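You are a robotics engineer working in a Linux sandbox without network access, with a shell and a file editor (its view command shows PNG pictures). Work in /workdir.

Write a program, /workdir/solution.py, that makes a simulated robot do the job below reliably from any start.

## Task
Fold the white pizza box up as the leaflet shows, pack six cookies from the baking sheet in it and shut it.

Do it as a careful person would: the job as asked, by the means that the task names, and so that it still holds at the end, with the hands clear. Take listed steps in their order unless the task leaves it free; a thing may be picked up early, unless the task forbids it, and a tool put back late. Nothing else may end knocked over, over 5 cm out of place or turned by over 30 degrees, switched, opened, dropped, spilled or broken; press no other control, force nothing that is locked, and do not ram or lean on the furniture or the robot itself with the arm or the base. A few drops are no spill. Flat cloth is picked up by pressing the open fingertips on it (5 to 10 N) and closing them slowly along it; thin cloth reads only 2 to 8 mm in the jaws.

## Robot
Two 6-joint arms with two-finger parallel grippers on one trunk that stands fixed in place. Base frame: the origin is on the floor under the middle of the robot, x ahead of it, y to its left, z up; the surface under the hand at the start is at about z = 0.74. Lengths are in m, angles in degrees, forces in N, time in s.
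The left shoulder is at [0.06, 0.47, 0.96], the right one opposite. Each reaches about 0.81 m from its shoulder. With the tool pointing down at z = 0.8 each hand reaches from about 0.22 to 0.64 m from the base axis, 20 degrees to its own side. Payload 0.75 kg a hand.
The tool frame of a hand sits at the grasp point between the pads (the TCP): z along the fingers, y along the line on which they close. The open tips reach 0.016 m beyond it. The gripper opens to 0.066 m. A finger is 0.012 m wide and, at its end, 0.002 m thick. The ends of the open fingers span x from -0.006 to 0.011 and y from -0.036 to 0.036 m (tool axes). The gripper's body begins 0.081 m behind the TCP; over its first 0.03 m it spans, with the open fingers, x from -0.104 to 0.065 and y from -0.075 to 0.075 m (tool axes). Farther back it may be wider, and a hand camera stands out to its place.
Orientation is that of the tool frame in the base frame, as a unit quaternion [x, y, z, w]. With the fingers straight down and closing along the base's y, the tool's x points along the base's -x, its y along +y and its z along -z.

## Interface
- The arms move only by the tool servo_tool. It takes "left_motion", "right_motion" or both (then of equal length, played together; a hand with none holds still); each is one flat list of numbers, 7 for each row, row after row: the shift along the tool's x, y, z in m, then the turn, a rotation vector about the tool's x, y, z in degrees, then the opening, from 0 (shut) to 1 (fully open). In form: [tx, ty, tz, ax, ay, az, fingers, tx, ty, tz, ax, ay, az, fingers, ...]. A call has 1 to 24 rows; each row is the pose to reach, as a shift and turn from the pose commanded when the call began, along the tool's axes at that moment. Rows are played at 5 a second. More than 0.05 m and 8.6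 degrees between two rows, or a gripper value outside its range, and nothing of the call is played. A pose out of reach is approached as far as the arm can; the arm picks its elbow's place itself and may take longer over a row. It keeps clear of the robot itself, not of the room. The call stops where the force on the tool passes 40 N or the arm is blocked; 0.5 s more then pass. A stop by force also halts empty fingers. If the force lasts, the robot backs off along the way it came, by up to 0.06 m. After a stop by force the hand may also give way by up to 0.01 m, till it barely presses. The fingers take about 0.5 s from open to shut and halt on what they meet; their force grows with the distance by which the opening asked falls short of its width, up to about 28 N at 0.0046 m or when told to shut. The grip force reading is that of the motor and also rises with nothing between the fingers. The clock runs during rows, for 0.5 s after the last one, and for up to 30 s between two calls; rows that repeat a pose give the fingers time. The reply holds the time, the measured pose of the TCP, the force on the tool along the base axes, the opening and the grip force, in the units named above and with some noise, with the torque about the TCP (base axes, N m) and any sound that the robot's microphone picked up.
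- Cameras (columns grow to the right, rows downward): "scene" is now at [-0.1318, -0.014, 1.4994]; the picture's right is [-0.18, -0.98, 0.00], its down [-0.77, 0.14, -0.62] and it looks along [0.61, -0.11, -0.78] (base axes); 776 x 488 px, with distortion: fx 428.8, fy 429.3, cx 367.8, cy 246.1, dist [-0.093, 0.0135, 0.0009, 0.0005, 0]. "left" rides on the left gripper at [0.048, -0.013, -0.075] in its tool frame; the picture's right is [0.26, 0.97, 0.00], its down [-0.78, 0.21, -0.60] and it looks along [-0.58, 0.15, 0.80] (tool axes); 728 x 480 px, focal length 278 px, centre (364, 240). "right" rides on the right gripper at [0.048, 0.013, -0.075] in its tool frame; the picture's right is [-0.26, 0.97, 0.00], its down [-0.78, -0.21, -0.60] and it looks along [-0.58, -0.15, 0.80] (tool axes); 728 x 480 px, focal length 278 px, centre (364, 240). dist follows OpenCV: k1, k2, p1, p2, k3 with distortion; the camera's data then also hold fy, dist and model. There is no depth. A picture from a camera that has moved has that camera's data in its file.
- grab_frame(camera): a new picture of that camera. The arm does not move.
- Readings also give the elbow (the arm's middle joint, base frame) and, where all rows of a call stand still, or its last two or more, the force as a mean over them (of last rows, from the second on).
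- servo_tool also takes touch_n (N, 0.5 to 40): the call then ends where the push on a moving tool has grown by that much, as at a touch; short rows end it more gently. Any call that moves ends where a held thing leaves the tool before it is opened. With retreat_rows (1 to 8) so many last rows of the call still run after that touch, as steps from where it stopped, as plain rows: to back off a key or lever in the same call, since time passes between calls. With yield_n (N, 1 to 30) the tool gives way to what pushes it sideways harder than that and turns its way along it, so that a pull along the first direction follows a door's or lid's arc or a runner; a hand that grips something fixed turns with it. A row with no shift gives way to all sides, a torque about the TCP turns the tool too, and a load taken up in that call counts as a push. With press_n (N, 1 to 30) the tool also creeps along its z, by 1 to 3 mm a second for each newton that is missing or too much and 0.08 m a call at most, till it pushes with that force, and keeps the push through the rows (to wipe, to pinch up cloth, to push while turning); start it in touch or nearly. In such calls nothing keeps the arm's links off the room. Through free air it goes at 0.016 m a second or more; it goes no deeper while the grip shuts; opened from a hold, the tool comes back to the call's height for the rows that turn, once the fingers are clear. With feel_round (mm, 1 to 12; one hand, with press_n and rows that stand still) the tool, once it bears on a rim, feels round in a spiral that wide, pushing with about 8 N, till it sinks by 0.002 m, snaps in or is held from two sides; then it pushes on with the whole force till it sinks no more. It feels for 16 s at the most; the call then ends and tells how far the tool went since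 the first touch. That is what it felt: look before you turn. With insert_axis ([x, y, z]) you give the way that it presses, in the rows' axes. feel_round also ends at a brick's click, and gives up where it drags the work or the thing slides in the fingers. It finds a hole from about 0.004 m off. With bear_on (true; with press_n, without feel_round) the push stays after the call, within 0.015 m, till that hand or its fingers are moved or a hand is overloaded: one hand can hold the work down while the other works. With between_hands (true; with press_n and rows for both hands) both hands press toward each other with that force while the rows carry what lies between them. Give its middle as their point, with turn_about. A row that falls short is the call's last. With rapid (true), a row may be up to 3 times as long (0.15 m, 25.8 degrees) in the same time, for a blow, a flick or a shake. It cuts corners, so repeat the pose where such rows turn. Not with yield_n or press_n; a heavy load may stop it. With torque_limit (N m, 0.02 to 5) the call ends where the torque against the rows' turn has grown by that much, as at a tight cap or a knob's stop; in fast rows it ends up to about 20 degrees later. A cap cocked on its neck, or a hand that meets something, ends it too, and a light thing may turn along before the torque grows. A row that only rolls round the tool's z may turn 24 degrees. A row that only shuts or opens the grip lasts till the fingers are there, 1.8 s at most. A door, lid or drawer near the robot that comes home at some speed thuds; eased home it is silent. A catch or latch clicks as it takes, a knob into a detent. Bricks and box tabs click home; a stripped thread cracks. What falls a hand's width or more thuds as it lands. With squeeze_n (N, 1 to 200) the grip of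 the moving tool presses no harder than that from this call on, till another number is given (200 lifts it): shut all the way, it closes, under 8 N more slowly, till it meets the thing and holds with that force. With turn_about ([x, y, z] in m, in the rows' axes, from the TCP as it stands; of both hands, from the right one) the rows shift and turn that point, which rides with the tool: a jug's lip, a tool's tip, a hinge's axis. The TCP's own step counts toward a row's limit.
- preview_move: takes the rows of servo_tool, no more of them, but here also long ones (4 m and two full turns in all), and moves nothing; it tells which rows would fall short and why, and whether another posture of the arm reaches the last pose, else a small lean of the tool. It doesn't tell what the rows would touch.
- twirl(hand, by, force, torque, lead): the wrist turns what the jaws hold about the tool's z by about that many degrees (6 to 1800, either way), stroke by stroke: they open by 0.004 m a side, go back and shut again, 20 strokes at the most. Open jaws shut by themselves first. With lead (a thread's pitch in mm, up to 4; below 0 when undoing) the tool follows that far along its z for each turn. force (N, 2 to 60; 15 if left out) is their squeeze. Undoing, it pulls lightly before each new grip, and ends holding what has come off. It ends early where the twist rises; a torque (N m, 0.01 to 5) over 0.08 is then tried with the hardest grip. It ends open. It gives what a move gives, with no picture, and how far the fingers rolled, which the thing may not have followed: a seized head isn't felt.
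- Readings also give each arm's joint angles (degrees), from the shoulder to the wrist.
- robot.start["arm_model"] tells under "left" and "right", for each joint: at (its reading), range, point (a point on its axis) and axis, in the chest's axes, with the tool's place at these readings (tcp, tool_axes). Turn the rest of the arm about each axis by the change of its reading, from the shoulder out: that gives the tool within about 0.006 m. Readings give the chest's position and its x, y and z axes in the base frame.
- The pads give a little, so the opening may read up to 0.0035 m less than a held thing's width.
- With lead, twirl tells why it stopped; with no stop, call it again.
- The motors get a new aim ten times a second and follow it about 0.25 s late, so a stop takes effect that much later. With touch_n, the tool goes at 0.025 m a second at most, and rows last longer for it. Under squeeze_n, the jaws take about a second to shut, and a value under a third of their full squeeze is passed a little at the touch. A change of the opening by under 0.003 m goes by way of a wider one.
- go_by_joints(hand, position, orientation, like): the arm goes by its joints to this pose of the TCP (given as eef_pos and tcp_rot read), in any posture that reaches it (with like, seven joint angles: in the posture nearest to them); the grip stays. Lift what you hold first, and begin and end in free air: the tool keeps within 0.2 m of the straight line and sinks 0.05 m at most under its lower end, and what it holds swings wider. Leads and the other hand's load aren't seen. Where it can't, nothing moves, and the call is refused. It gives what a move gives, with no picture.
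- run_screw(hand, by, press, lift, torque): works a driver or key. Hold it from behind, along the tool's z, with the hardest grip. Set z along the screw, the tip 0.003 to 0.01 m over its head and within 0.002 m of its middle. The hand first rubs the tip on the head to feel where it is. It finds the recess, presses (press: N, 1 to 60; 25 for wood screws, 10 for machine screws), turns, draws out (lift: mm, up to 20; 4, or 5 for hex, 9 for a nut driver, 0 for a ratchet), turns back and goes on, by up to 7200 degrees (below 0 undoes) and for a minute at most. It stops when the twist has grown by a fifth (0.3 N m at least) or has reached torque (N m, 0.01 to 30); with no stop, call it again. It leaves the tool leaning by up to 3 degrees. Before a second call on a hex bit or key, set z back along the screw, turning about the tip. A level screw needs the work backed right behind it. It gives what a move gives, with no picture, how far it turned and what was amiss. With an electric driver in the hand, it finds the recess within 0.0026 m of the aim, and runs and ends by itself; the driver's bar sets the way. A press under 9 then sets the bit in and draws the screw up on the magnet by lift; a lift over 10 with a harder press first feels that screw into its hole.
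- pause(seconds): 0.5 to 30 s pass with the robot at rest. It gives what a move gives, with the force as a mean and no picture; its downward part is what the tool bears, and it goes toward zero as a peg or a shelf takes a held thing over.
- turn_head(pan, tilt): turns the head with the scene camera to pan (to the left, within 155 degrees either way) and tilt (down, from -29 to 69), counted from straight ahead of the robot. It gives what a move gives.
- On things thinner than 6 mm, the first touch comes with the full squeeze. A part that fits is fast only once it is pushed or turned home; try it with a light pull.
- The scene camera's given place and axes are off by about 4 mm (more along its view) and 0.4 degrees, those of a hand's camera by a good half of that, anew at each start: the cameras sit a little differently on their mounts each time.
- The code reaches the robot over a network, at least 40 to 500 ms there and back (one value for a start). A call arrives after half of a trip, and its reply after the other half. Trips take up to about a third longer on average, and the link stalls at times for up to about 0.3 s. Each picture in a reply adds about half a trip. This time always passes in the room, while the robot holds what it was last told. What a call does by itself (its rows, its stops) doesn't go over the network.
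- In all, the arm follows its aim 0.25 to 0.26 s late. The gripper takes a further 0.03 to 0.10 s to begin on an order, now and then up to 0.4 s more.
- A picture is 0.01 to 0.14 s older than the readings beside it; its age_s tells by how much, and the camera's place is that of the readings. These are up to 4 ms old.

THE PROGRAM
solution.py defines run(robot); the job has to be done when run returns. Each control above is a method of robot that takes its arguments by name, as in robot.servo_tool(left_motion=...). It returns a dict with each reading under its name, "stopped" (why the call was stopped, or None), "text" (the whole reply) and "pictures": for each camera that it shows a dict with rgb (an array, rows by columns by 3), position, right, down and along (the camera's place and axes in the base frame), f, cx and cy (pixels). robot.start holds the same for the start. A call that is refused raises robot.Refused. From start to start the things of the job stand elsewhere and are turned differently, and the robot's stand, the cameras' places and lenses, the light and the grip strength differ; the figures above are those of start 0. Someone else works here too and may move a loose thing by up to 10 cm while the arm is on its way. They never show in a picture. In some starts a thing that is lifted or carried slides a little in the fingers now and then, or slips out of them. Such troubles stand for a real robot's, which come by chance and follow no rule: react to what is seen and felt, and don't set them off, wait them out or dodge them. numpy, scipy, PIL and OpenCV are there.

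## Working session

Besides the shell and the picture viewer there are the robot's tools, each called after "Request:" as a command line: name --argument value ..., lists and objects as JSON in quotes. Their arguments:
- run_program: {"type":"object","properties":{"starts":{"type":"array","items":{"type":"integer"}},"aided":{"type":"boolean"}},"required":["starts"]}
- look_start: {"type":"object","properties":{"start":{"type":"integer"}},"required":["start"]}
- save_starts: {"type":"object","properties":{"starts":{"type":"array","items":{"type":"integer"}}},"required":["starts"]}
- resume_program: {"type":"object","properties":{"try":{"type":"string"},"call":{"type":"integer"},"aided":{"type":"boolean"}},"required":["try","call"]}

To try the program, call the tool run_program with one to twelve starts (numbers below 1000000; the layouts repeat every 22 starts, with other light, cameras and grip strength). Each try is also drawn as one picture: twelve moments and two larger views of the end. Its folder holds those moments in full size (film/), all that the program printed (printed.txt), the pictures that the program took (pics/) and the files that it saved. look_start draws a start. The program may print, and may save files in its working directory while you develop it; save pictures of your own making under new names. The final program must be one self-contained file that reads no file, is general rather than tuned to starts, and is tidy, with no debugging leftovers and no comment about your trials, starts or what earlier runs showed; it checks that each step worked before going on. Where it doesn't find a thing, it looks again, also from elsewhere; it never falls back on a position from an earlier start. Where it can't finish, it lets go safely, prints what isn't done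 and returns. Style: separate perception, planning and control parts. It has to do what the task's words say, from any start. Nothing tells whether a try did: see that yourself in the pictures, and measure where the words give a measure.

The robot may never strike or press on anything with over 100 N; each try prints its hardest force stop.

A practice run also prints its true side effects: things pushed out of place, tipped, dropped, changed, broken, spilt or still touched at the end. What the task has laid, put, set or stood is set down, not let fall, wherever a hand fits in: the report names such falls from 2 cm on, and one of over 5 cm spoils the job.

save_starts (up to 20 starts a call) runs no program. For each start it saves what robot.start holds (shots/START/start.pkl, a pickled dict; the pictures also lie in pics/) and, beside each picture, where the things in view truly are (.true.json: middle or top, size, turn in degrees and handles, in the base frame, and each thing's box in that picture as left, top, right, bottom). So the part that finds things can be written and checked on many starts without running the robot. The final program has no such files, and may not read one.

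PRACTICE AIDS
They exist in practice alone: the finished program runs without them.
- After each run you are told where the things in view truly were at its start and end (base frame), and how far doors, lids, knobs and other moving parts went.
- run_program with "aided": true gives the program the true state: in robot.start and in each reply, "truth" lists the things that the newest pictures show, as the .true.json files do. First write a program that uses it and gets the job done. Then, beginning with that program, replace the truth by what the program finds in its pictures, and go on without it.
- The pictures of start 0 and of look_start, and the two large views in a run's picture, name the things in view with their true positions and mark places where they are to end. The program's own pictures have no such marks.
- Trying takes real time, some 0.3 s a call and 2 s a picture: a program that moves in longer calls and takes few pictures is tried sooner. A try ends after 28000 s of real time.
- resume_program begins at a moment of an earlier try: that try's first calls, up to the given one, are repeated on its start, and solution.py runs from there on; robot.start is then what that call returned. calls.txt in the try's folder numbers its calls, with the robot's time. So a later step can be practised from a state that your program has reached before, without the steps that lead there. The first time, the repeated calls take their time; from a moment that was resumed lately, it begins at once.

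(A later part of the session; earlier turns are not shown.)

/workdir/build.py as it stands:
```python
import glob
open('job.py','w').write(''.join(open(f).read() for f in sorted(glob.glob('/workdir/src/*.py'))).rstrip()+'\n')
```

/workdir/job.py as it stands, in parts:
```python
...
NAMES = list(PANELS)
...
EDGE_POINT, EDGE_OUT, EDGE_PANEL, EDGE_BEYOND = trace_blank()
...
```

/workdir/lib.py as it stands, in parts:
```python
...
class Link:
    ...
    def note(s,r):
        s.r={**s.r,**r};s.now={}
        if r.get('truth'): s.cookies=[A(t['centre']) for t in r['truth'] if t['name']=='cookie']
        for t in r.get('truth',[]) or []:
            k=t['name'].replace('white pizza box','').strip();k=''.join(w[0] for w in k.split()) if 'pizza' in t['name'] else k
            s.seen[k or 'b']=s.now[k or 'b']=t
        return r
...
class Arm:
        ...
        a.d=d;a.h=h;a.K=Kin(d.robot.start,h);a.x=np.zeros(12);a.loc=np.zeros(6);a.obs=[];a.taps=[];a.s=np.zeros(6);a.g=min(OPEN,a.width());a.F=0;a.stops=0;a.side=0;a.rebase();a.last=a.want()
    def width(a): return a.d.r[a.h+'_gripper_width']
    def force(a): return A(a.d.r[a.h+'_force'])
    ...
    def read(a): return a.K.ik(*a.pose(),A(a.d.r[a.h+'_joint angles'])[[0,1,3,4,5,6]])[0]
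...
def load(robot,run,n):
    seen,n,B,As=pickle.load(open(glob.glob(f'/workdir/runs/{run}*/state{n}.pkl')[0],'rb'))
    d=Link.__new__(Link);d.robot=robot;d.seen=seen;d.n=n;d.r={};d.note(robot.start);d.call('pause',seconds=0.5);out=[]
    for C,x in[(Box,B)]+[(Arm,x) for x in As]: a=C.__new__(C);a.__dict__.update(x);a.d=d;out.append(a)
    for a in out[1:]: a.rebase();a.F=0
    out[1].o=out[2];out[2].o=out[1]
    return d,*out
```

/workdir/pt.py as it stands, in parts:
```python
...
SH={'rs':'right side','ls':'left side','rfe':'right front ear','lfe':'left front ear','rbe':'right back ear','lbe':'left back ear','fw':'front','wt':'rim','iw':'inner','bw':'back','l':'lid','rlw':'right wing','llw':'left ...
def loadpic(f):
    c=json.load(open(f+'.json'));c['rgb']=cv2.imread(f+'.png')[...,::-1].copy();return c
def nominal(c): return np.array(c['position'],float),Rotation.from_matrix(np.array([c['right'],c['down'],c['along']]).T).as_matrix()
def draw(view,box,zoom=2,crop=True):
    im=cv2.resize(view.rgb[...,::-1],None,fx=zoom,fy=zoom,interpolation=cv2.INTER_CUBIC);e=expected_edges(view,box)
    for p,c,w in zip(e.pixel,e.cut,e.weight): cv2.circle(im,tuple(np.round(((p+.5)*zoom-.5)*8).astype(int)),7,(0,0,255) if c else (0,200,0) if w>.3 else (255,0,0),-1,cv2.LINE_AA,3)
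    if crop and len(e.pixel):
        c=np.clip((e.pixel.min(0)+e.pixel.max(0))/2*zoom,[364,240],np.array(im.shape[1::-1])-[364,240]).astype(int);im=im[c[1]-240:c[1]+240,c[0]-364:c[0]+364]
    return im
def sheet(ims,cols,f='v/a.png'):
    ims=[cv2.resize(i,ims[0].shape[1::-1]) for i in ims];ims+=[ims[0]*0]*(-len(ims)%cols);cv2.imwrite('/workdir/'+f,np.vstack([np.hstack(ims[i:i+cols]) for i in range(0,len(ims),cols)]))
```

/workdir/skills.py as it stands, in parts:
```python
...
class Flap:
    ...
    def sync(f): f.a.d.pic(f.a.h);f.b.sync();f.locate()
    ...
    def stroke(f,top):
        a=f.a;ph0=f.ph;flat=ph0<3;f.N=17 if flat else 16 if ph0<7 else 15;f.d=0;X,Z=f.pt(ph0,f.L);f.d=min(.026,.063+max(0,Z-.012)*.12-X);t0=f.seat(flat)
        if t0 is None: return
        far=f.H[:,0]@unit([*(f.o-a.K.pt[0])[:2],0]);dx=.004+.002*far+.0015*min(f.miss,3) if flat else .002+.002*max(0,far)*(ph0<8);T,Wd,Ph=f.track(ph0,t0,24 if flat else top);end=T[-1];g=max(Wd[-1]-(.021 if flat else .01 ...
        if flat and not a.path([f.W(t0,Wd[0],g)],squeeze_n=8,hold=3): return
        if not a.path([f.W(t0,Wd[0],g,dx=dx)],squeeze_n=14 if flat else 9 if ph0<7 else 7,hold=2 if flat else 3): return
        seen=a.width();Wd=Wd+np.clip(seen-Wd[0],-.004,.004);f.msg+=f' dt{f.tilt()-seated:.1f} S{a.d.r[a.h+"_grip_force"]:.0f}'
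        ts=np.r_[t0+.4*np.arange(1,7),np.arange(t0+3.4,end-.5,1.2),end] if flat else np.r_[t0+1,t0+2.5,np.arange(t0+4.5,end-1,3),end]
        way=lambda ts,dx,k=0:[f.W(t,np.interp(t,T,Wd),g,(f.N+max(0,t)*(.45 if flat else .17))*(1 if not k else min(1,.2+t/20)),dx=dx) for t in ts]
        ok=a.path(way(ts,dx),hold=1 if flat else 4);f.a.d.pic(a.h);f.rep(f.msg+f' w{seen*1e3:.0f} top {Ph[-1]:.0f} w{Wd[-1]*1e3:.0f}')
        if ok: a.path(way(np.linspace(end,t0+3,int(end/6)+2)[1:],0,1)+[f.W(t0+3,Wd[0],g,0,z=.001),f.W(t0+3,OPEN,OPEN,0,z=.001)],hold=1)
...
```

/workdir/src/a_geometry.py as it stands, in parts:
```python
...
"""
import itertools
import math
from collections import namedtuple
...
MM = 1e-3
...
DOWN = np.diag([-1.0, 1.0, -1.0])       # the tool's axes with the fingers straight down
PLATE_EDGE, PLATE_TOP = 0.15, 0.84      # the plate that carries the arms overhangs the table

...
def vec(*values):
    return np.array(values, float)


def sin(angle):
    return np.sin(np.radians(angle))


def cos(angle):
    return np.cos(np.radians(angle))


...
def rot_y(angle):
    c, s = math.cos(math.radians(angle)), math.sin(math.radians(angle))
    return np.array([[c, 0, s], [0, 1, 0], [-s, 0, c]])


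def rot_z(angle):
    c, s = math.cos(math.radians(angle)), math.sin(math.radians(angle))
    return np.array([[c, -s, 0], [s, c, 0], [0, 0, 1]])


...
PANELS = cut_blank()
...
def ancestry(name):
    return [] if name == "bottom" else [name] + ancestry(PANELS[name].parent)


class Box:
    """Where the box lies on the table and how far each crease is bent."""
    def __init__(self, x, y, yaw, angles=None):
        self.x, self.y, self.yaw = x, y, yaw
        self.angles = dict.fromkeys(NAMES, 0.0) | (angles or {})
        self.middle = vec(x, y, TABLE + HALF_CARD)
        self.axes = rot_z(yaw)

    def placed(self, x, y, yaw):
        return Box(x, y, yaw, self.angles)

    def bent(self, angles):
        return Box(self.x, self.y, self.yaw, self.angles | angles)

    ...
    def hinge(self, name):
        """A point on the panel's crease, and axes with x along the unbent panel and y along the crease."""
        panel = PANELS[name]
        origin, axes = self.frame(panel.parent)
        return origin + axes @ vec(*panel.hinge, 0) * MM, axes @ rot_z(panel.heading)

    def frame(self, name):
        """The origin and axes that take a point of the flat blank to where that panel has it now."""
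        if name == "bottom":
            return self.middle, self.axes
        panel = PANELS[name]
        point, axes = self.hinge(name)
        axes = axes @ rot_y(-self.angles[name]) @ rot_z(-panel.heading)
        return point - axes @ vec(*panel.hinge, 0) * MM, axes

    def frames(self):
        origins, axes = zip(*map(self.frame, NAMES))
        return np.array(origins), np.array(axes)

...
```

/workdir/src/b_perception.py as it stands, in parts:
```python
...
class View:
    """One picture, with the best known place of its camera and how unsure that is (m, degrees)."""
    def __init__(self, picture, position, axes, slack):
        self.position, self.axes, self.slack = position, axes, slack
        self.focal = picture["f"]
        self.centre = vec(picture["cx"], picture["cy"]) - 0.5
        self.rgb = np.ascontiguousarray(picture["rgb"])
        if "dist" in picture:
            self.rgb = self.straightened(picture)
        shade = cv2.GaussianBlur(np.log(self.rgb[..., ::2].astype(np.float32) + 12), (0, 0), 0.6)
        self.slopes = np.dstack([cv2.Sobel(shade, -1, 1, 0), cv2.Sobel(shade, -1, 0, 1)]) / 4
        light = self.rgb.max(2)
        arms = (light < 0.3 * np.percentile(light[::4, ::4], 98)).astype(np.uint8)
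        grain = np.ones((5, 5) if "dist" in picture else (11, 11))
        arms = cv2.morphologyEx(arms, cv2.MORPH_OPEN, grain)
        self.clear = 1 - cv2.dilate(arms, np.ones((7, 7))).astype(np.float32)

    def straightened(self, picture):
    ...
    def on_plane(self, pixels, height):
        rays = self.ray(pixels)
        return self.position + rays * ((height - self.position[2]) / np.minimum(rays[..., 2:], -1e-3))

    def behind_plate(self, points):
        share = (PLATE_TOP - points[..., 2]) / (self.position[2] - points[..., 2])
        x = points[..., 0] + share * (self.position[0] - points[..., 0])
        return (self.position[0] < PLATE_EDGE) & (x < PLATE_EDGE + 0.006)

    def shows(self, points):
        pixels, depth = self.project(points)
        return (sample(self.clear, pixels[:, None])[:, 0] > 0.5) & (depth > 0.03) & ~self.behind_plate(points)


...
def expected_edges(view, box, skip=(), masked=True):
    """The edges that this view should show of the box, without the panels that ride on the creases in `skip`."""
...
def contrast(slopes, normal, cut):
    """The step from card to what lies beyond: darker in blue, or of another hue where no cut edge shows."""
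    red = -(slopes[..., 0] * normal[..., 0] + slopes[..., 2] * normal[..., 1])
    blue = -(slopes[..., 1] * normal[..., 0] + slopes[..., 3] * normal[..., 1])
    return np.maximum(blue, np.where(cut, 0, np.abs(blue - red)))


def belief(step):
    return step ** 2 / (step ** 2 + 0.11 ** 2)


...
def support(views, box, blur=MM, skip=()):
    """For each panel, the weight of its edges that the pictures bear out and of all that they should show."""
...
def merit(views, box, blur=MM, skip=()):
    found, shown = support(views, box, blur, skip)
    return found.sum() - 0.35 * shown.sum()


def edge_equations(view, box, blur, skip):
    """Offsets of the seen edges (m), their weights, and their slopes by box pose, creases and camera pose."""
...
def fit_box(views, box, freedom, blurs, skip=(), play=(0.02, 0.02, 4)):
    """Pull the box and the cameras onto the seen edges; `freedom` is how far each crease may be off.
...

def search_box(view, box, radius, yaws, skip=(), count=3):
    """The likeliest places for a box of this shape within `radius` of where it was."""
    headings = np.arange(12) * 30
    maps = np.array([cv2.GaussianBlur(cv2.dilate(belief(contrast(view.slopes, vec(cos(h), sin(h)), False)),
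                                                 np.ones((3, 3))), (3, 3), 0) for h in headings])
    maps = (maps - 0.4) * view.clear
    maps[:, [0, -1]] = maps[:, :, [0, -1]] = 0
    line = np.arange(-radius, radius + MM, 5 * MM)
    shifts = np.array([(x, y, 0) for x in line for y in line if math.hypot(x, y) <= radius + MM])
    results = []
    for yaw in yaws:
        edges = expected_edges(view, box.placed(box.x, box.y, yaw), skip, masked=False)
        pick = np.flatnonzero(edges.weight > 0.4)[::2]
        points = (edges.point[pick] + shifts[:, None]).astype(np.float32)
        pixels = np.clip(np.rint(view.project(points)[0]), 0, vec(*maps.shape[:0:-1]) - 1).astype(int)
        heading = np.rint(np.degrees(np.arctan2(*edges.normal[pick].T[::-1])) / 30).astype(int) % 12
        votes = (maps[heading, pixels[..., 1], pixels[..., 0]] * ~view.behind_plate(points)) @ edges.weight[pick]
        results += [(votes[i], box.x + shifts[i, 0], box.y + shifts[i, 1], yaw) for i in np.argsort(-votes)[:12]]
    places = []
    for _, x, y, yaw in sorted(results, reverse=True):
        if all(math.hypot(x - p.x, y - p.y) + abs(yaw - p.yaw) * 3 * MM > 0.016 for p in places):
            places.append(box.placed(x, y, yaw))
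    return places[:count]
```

```bash
cd /workdir; python3 - <<'E'
s=open('src/a_geometry.py').read()
s=s.replace("PLATE_EDGE, PLATE_TOP = 0.15, 0.84      #","PLATE_EDGE, PLATE_TOP = 0.173, 0.84     #")
s=s.replace("import itertools\n","import copy\nimport itertools\n")
s=s.replace('''        self.axes = rot_z(yaw)

''','''        self.axes = rot_z(yaw)
        self.known = {"bottom": (self.middle, self.axes)}

''')
s=s.replace('''        if name == "bottom":
            return self.middle, self.axes
        panel = PANELS[name]
        point, axes = self.hinge(name)
        axes = axes @ rot_y(-self.angles[name]) @ rot_z(-panel.heading)
        return point - axes @ vec(*panel.hinge, 0) * MM, axes
''','''        if name not in self.known:
            panel = PANELS[name]
            point, axes = self.hinge(name)
            axes = axes @ rot_y(-self.angles[name]) @ rot_z(-panel.heading)
            self.known[name] = point - axes @ vec(*panel.hinge, 0) * MM, axes
        return self.known[name]
''')
open('src/a_geometry.py','w').write(s)
s=open('src/b_perception.py').read()
s=s.replace('''        self.clear = 1 - cv2.dilate(arms, np.ones((7, 7))).astype(np.float32)
''','''        if position[0] < PLATE_EDGE:
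            grid = np.mgrid[:arms.shape[0], :arms.shape[1]][::-1].transpose(1, 2, 0)
            arms |= self.on_plane(grid, PLATE_TOP)[..., 0] < PLATE_EDGE + 4 * MM
        self.clear = 1 - cv2.dilate(arms, np.ones((7, 7))).astype(np.float32)
''')
a=s.index("    def behind_plate");b=s.index("    def shows")
s=s[:a]+s[b:]
s=s.replace(" & (depth > 0.03) & ~self.behind_plate(points)"," & (depth > 0.03)")
a=s.index("def search_box")
s=s[:a]+'''def search_box(view, box, radius, yaws, skip=(), count=3):
    """The likeliest places for a box of this shape within `radius` of where it was."""
    maps = np.array([cv2.dilate(belief(contrast(view.slopes, vec(cos(h), sin(h)).astype(np.float32), False)),
                                np.ones((4, 4))) for h in range(0, 360, 30)])
    maps = (maps - 0.4) * view.clear
    maps[:, [0, -1]] = maps[:, :, [0, -1]] = 0
    height, width = view.clear.shape
    line = np.arange(-radius, radius + MM, 6 * MM)
    shifts = np.array([(x, y, 0) for x in line for y in line if math.hypot(x, y) <= radius + MM])
    moved = (shifts @ view.axes).astype(np.float32).T[..., None]
    results = []
    for yaw in yaws:
        edges = expected_edges(view, box.placed(box.x, box.y, yaw), skip, masked=False)
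        pick = np.flatnonzero(edges.weight > 0.4)[::3]
        x, y, z = moved + ((edges.point[pick] - view.position) @ view.axes).astype(np.float32).T[:, None]
        column = np.clip(x / z * view.focal + float(view.centre[0] + 1), 0, width - 1).astype(np.int32)
        row = np.clip(y / z * view.focal + float(view.centre[1] + 1), 0, height - 1).astype(np.int32)
        heading = np.rint(np.degrees(np.arctan2(*edges.normal[pick].T[::-1])) / 30).astype(np.int32) % 12
        votes = maps.take((heading * height + row) * width + column) @ edges.weight[pick]
        results += [(votes[i], box.x + shifts[i, 0], box.y + shifts[i, 1], yaw) for i in np.argsort(-votes)[:8]]
    places = []
    for _, x, y, yaw in sorted(results, reverse=True):
        if all(math.hypot(x - p.x, y - p.y) + abs(yaw - p.yaw) * 3 * MM > 0.02 for p in places):
            places.append(box.placed(x, y, yaw))
            if len(places) == count:
                break
    return places


Sighting = namedtuple("Sighting", "box views spread match")


def locate(views, places, freedom, skip):
    """The best fit of the box's steady panels, starting from each of these places."""
    fits = []
    for box in places:
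        trial = [copy.copy(view) for view in views]
        box, _ = fit_box(trial[:1], box, {}, vec(8, 5, 3) * MM, skip)
        trial[0] = copy.copy(views[0])
        box, spread = fit_box(trial, box, freedom, vec(5, 3, 2) * MM, skip)
        found, shown = (part.sum() for part in support(trial, box, 1.5 * MM, skip))
        fits.append((found - 0.35 * shown, Sighting(box, trial, spread, found / (shown + 8))))
    return max(fits, key=lambda fit: fit[0])[1]


def track(views, box, guesses=(), give=3.0):
    """Find the box again in new views, of which the first is the scene camera's.

    Each entry of `guesses` lists other angles for some creases; the best of each list is taken.
    Creases that have been bent may be `give` degrees off.
    """
    skip = sorted({name for options in guesses for name in options[0]})
    freedom = {name: give if angle > 2.5 else 0.5 for name, angle in box.angles.items()}
    seen = None
    for radius, swing in ((0.03, 6), (0.14, 39)):
        if seen is None or seen.match < 0.55:
            places = search_box(views[0], box, radius, box.yaw + np.arange(-swing, swing + 1, 3), skip)
            seen = locate(views, places, freedom, skip)
    box, views = seen.box, seen.views
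    for options in guesses:
        skip = [name for name in skip if name not in options[0]]
        box = max((box.bent(angles) for angles in options), key=lambda guess: merit(views, guess, 2 * MM, skip))
        freedom |= dict.fromkeys(options[0], 6.0)
    box, spread = fit_box(views, box, freedom, vec(3, 2, 1, 1) * MM)
    found, shown = support(views, box, 1.5 * MM)
    return Sighting(box, views, spread, found.sum() / (shown.sum() + 8))


def angles_between(name, low, high, step=2.5):
    return [{name: angle} for angle in np.arange(low, high + step / 2, step)]

'''
open('src/b_perception.py','w').write(s)
E
python3 build.py; cat >> pt.py <<'E'
def replay(run):
    """yield (name, pic, truth Box, set of fresh angles, camera pose)"""
    import lib,vis
    d=lib.Link.__new__(lib.Link);d.r={};d.seen={};d.now={};X={}
    for l in open(f'/workdir/runs/{run}/log.txt'):
        if l.startswith('calib'):
            w=l.split()
            if w[1] in('left','right'): h=w[1]
            if '[' in l: X[h]=np.array(l[l.index('[')+1:l.index(']')].split(),float)
    n=int(run.split('start')[1]);st=pickle.load(open(f'/workdir/shots/{n}/start.pkl','rb'));b=None
    for f in sorted(glob.glob(f'/workdir/runs/{run}/p[0-9]*.json')):
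        f=f[:-5];c=json.load(open(f+'.json'));d.note(c['r'])
        if 'b' not in d.seen: continue
        b=lib.Box(d) if b is None else b.sync();pose=nominal(c);h={'r':'right','l':'left'}.get(f[-1])
        if h:
            a=lib.Arm.__new__(lib.Arm);a.d=d;a.h=h;a.K=lib.Kin(st,h)
            class C: p,R=pose
            pose=a.cam(a.read(),C,X[h])
        yield f,Box(b.o[0],b.o[1],lib.rv(b.B)[2],{SH[k]:v for k,v in b.ang.items()}),[k for k in d.now if k in SH],pose
E
cat > t21.py <<'E'
from pt import *
rng=np.random.default_rng(0);ims=[]
for run in sys.argv[1:]:
  cam=None
  for f,T,fresh,pose in replay(run):
    if f[-1]!='s': continue
    c=loadpic(f);t0=time.time()
    if cam is None:
        v=View(c,*pose,(.006,.6));fit_box([v],T,{},vec(12,8,5,3,2,1,1)*MM,play=(1e-4,1e-4,.1));cam=v.position,v.axes;continue
    v=View(c,*cam,(.001,.05));b=T.placed(T.x+rng.normal()*.01,T.y+rng.normal()*.01,T.yaw+rng.normal()*2).bent({k:a+rng.normal()*3 for k,a in T.angles.items() if a>3})
    s=track([v],b);b=s.box
    print(f[-5:],f'{s.match:.2f}',np.array([(b.x-T.x)*1e3,(b.y-T.y)*1e3,b.yaw-T.yaw]).round(1),' '.join(f'{k}{T.angles[SH[k]]:.0f}{b.angles[SH[k]]-T.angles[SH[k]]:+.0f}' for k in fresh if T.angles[SH[k]]>2),f'{time.time()-t0:.1f}s')
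    ims.append(draw(s.views[0],b,2.5))
sheet([ims[i] for i in (0,2,3,4)],2)
E
python3 t21.py 056_start10 | head -12;  python3 t21.py 056_start0 056_start21 | head -24
```

```text
p145s 0.77 [ 0.4  0.3 -0. ] ls81+3 0.9s
p202s 0.81 [ 0.3 -0.2 -0.1] lbe85-1 rbe87-2 ls81+3 rs81+0 0.5s
p222s 0.81 [-0.7  0.5 -0.1] rfe89+2 lbe85+1 rbe87-1 rs81+1 fw42+1 0.5s
p228s 0.82 [-0.3  0.5 -0.1] rbe87-3 rs92+1 rfe89+2 lbe85+1 fw41+1 ls80+3 0.5s
p262s 0.78 [-0.1  0.   0.1] lbe85-1 rbe87+4 ls90+3 0.7s
p442s 0.78 [-1.1  1.6  0. ] rlw95+2 lf64-1 rbe87-1 llw95+2 lbe85-2 rs90+1 0.7s
p562s 0.74 [-0.5 -0.8 -0. ] llw95+1 lf64+3 rlw95+3 lbe85+4 rbe87-1 ls89+2 0.6s
p573s 0.35 [-24.4 -40.   -7.6] wt92+1 rlw89-0 fw90+6 iw87-1 l6+1 lf64-3 rbe89+2 rs90-4 1.4s
p576s 0.45 [-6.4  7.  -2.3] wt92-2 fw90+3 iw87-4 rlw90-7 rs90+7 ls90-3 rbe89-1 1.3s
p580s 0.70 [-0.8 -1.1  0.4] wt92+1 fw89+0 iw88+2 lf51+0 llw95+1 rs90-0 0.5s
p583s 0.70 [ 0.3 -1.5  0.2] wt92+3 fw89-2 iw88+0 rs90-1 ls89+2 lbe89+3 bw3-1 0.6s
p585s 0.76 [ 0.1  0.5 -0.1] wt92+1 fw89+3 iw88+1 ls89+2 lbe89+1 rs90+1 bw3-0 0.6s
p147s 0.75 [0.4 0.  0. ] ls80+3 0.5s
p204s 0.78 [ 0.1 -0.1 -0.1] lbe83-1 rbe90-2 ls81+4 rs79+0 0.9s
p223s 0.79 [-0.5  0.8  0. ] rfe90+2 lbe83-0 rbe90-2 rs80+0 fw43+0 0.5s
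p230s 0.82 [-0.5  0.7 -0. ] rbe90-3 rs92+1 rfe90+1 lbe83+0 fw42+1 ls79+3 0.5s
p264s 0.72 [ 0.3  0.6 -0.2] lbe83-1 rbe90+3 ls81+4 0.5s
p148s 0.72 [ 0.9  0.2 -0.2] ls79+3 0.5s
p204s 0.76 [ 0.1 -0.2 -0.2] lbe86-0 rbe89+0 ls80+4 rs80+0 0.4s
p224s 0.74 [-0.4  0.7 -0.2] rfe91+1 lbe86-2 fw44+1 rbe89+3 lfe91+4 0.4s
p230s 0.77 [-0.6  0.4 -0.2] rbe89-2 rs92+1 rfe91-2 lbe86+2 fw44+1 ls78+3 0.4s
p264s 0.68 [-0.2  0.7 -0.2] lbe86+1 rbe89-2 ls80+3 0.4s
```

View /workdir/v/a.png

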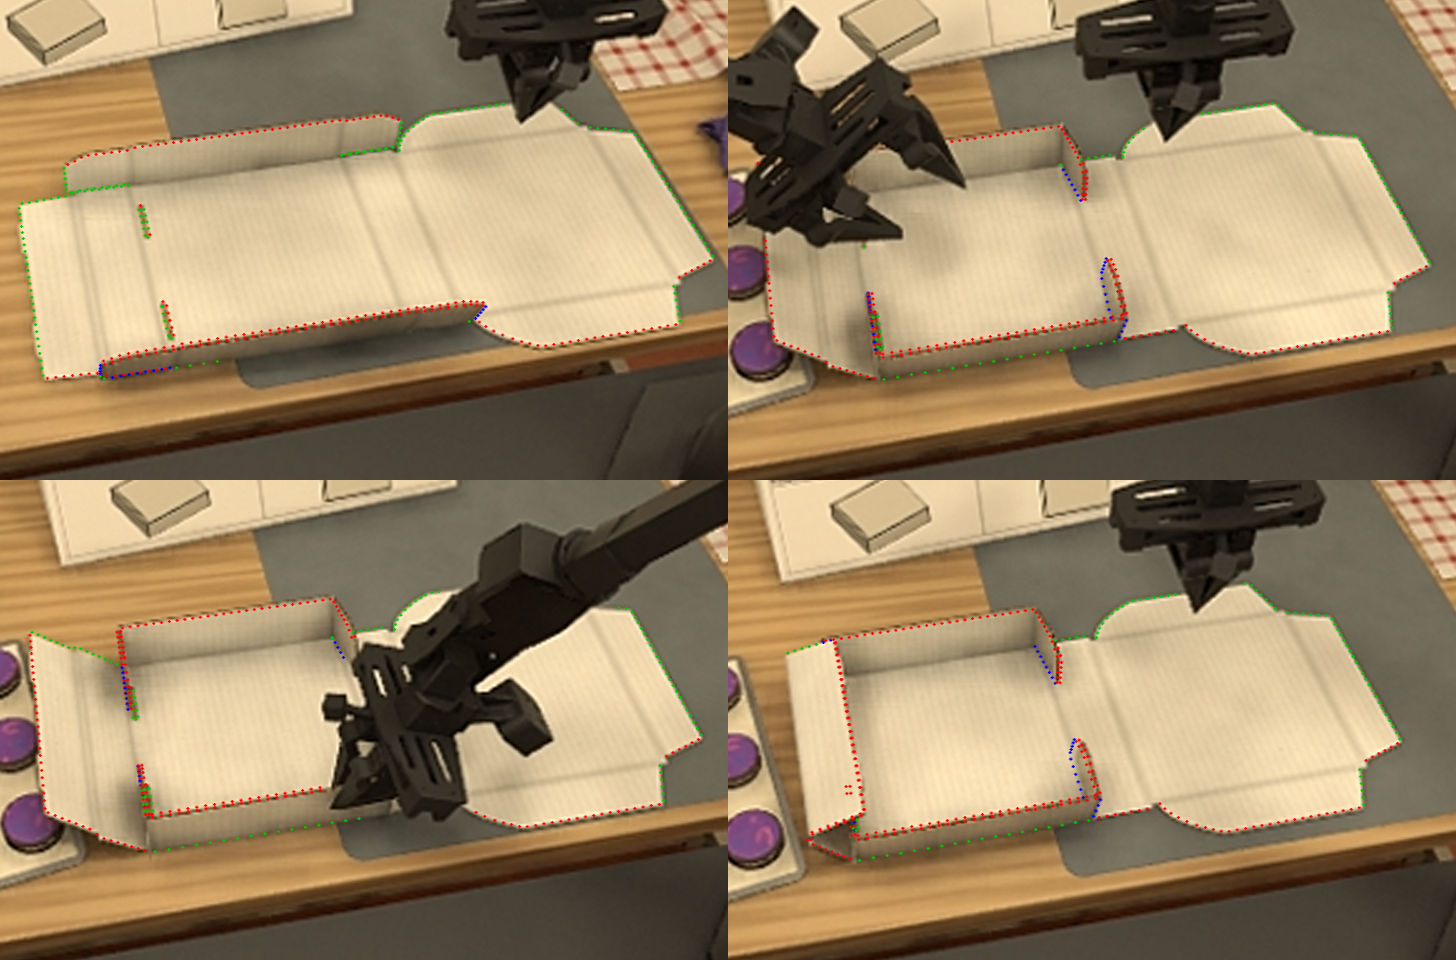

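```bash
cd /workdir; cat > t22.py <<'E'
from pt import *
import collections
err=collections.defaultdict(list);ims=[];res=collections.defaultdict(list);D=[]
for run in sys.argv[1:]:
  for f,T,fresh,pose in replay(run):
    if f[-1]=='s': continue
    c=loadpic(f)
    if c['r'][{'r':'right','l':'left'}[f[-1]]+'_grip_force']>3 and c['r'][{'r':'right','l':'left'}[f[-1]]+'_gripper_width']>.001: continue
    v=View(c,*pose,(.0015,.3));b,sp=fit_box([v],T,{k:4 if a>2.5 else .5 for k,a in T.angles.items()},vec(4,3,2,1,1)*MM,play=(.002,.002,.5));fo,sh=support([v],b,1.5*MM)
    if sh.sum()<25: continue
    D.append((b.x-T.x,b.y-T.y,fo.sum()/sh.sum()))
    if fo.sum()/sh.sum()<.6: ims.append(draw(v,b,1,False));print('low',f[-20:],round(fo.sum()/sh.sum(),2),end=' ')
    for k in fresh:
        if sp[SH[k]]<1.5 and T.angles[SH[k]]>2.5: err[k,int(T.angles[SH[k]]//30)].append(b.angles[SH[k]]-T.angles[SH[k]])
    # residuals at the true angles
    v=View(c,*pose,(.0015,.3));b,sp=fit_box([v],T,{SH[k]:(.2 if k in fresh else 3 if T.angles[SH[k]]>2.5 else .2) for k in SH},vec(4,3,2,1,1)*MM,play=(.002,.002,.5))
    g,w,*_=edge_equations(v,b,2*MM,());e=expected_edges(v,b);o,R=b.frames()
    for i in np.flatnonzero((w>2e4)&(e.depth<.25)):
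        p=e.panel[i];x=R[p].T@(e.point[i]-o[p])*1e3;j=np.linalg.norm(EDGE_POINT[:,:2]*1e3-x[:2]+1e3*(EDGE_PANEL!=p)[:,None],axis=1).argmin();n=EDGE_OUT[j];a=R[p].T@e.across[i]
        if NAMES[p]=='bottom' or T.angles[NAMES[p]]<2.5 or any(SH[k]==NAMES[p] for k in fresh):
            s=-1 if 'left' in NAMES[p] or (x[0]<0 and 'right' not in NAMES[p]) else 1
            res[NAMES[p].replace('left ','').replace('right ',''),round(float(n[0]*s),1),round(float(n[1]),1),bool(EDGE_BEYOND[j]>=0),any(T.angles[m]>45 for m in ancestry(NAMES[p]))].append((a@n,a[2],g[i]*1e3))
print();D=np.array(D);print('pose',D[:,:2].mean(0)*1e3,D[:,:2].std(0)*1e3,np.percentile(D[:,2],[5,25,50,95]))
print({k:f'{np.median(e):.1f}±{np.std(e):.1f}/{len(e)}' for k,e in sorted(err.items())})
for k,r in sorted(res.items()):
    r=np.array(r)
    if len(r)>60: x=least_squares(lambda x:np.r_[r[:,:2]@x-r[:,2],x],[0,0],loss='soft_l1',f_scale=.4).x;print(k,len(r),x.round(1))
if ims: sheet([cv2.resize(i,None,fx=.6,fy=.6) for i in ims[:12]],3)
E
time python3 t22.py 056_start10 055_start0 056_start21 055_start10
```

```text
low ns/056_start10/p208l 0.11 low ns/056_start10/p211l 0.21 low ns/056_start10/p214l 0.51 low ns/056_start10/p237l 0.53 low ns/056_start10/p248r 0.59 low ns/056_start10/p256l 0.51 low ns/056_start10/p259l 0.51 low ns/056_start10/p299r 0.55 low ns/056_start10/p404r 0.59 low ns/056_start10/p411r 0.54 low ns/056_start10/p414r 0.55 low ns/056_start10/p533l 0.52 low ns/056_start10/p564l 0.59 low uns/055_start0/p206l 0.24 low uns/055_start0/p209l 0.23 low uns/055_start0/p212l 0.43 low uns/055_start0/p214l 0.55 low uns/055_start0/p236r 0.54 low uns/055_start0/p397r 0.59 low uns/055_start0/p408r 0.59 low uns/055_start0/p415r 0.54 low uns/055_start0/p418r 0.55 low ns/056_start21/p210l 0.23 low ns/056_start21/p213l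 0.4 low ns/056_start21/p216l 0.56 low ns/056_start21/p218l 0.55 low ns/056_start21/p235l 0.59 low ns/056_start21/p261l 0.21 low ns/055_start10/p222l 0.13 low ns/055_start10/p225l 0.32 low ns/055_start10/p228l 0.58 low ns/055_start10/p252r 0.51 low ns/055_start10/p261l 0.14 low ns/055_start10/p422r 0.58 low ns/055_start10/p429r 0.51 low ns/055_start10/p432r 0.52 
pose [-0.0191  0.3506] [0.7082 0.8376] [0.5147 0.6811 0.7734 0.8904]
{('bw', 0): '2.3±1.0/3', ('fw', 1): '0.5±0.2/2', ('fw', 2): '-1.4±0.4/9', ('fw', 3): '-0.4±0.3/2', ('lbe', 2): '-0.9±0.6/11', ('lf', 3): '1.6±1.2/2', ('lf', 4): '1.9±0.0/1', ('lfe', 2): '0.4±0.8/23', ('lfe', 3): '-0.2±0.0/1', ('llw', 2): '-1.2±0.0/1', ('llw', 3): '-0.1±0.2/3', ('ls', 0): '-1.6±0.0/1', ('ls', 1): '0.8±0.0/1', ('ls', 2): '0.7±0.8/56', ('ls', 3): '4.3±0.0/1', ('ls', 4): '2.6±1.0/2', ('rbe', 2): '-2.3±0.3/3', ('rbe', 3): '-1.7±0.1/4', ('rfe', 2): '-0.3±0.7/12', ('rfe', 3): '-0.6±0.0/2', ('rlw', 2): '-1.2±0.3/3', ('rlw', 3): '-0.9±0.4/3', ('rs', 0): '0.7±0.2/7', ('rs', 1): '0.6±0.1/4', ('rs', 2): '0.6±0.8/48', ('rs', 3): '0.7±0.8/14'}
('back', 1.0, 0.0, False, False) 574 [-1.2  0.6]
('back ear', -1.0, 0.0, False, False) 92 [ 0.1 -0.2]
('back ear', -1.0, 0.0, False, True) 366 [ 0.  -0.1]
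('back ear', -0.0, 1.0, False, True) 332 [-0.7 -0. ]
('back ear', 0.9, 0.5, False, True) 513 [-0.7 -0.5]
('back ear', 1.0, 0.0, False, True) 890 [ 0.  -0.4]
('bottom', -1.0, 0.0, False, False) 155 [-0.4  0.5]
('bottom', -0.0, -1.0, False, False) 786 [0.  0.6]
('bottom', -0.0, -1.0, True, False) 80 [0.  0.7]
('bottom', -0.0, 1.0, False, False) 712 [-0.1 -0.3]
('bottom', 1.0, 0.0, False, False) 116 [0.3 0.7]
('bottom', 1.0, 0.0, True, False) 74 [ 0.7 -0.5]
('flap', 0.0, 1.0, False, False) 205 [-0.   0.2]
('flap', 0.0, 1.0, False, True) 65 [0.3 0.5]
('flap', 1.0, 0.3, False, False) 85 [-0.4  0.5]
('front', -0.0, -1.0, True, True) 221 [1.3 0.1]
('front', 1.0, 0.0, False, False) 615 [-0.3  0.3]
('front', 1.0, 0.0, False, True) 147 [-0.4 -0.3]
('front ear', -1.0, 0.0, False, False) 479 [-0.6  0.2]
('front ear', -1.0, 0.0, False, True) 334 [0.2 0.3]
('front ear', 0.0, -1.0, False, False) 307 [-0.3  0.1]
('front ear', 0.0, -1.0, False, True) 377 [-0.2  0.3]
('front ear', 0.9, -0.5, False, False) 162 [-0.1 -0.1]
('front ear', 0.9, -0.5, False, True) 227 [-0.6  0.3]
('front ear', 1.0, 0.0, False, False) 287 [0.1 0.1]
('front ear', 1.0, 0.0, False, True) 664 [-0.2  0.2]
('inner', 0.0, -1.0, False, False) 958 [-0.   0.5]
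('inner', -0.0, -1.0, False, True) 680 [0.5 0.3]
('inner', 1.0, -0.1, False, False) 675 [0.3 0.4]
('inner', 1.0, -0.1, False, True) 367 [ 0.5 -0.7]
('rim', 1.0, 0.0, False, False) 104 [-1.8  2.1]
('side', 1.0, 0.0, False, False) 962 [0.  0.1]
('side', 1.0, 0.0, False, True) 2576 [-0.1 -0. ]
('wing', 0.4, -0.9, False, False) 97 [0.4 0.3]
('wing', 0.7, -0.7, False, False) 90 [0.8 0.2]
('wing', 0.8, -0.6, False, False) 94 [0.4 0. ]
('wing', 0.9, -0.4, False, False) 135 [ 0.2 -0.1]
('wing', 0.9, -0.4, False, True) 79 [-0.1 -0.4]
('wing', 1.0, 0.0, False, False) 509 [ 0.1 -0.1]
('wing', 1.0, 0.0, False, True) 416 [-0.2 -0.1]
real	0m48.137s
user	0m46.086s
sys	0m2.011s
```

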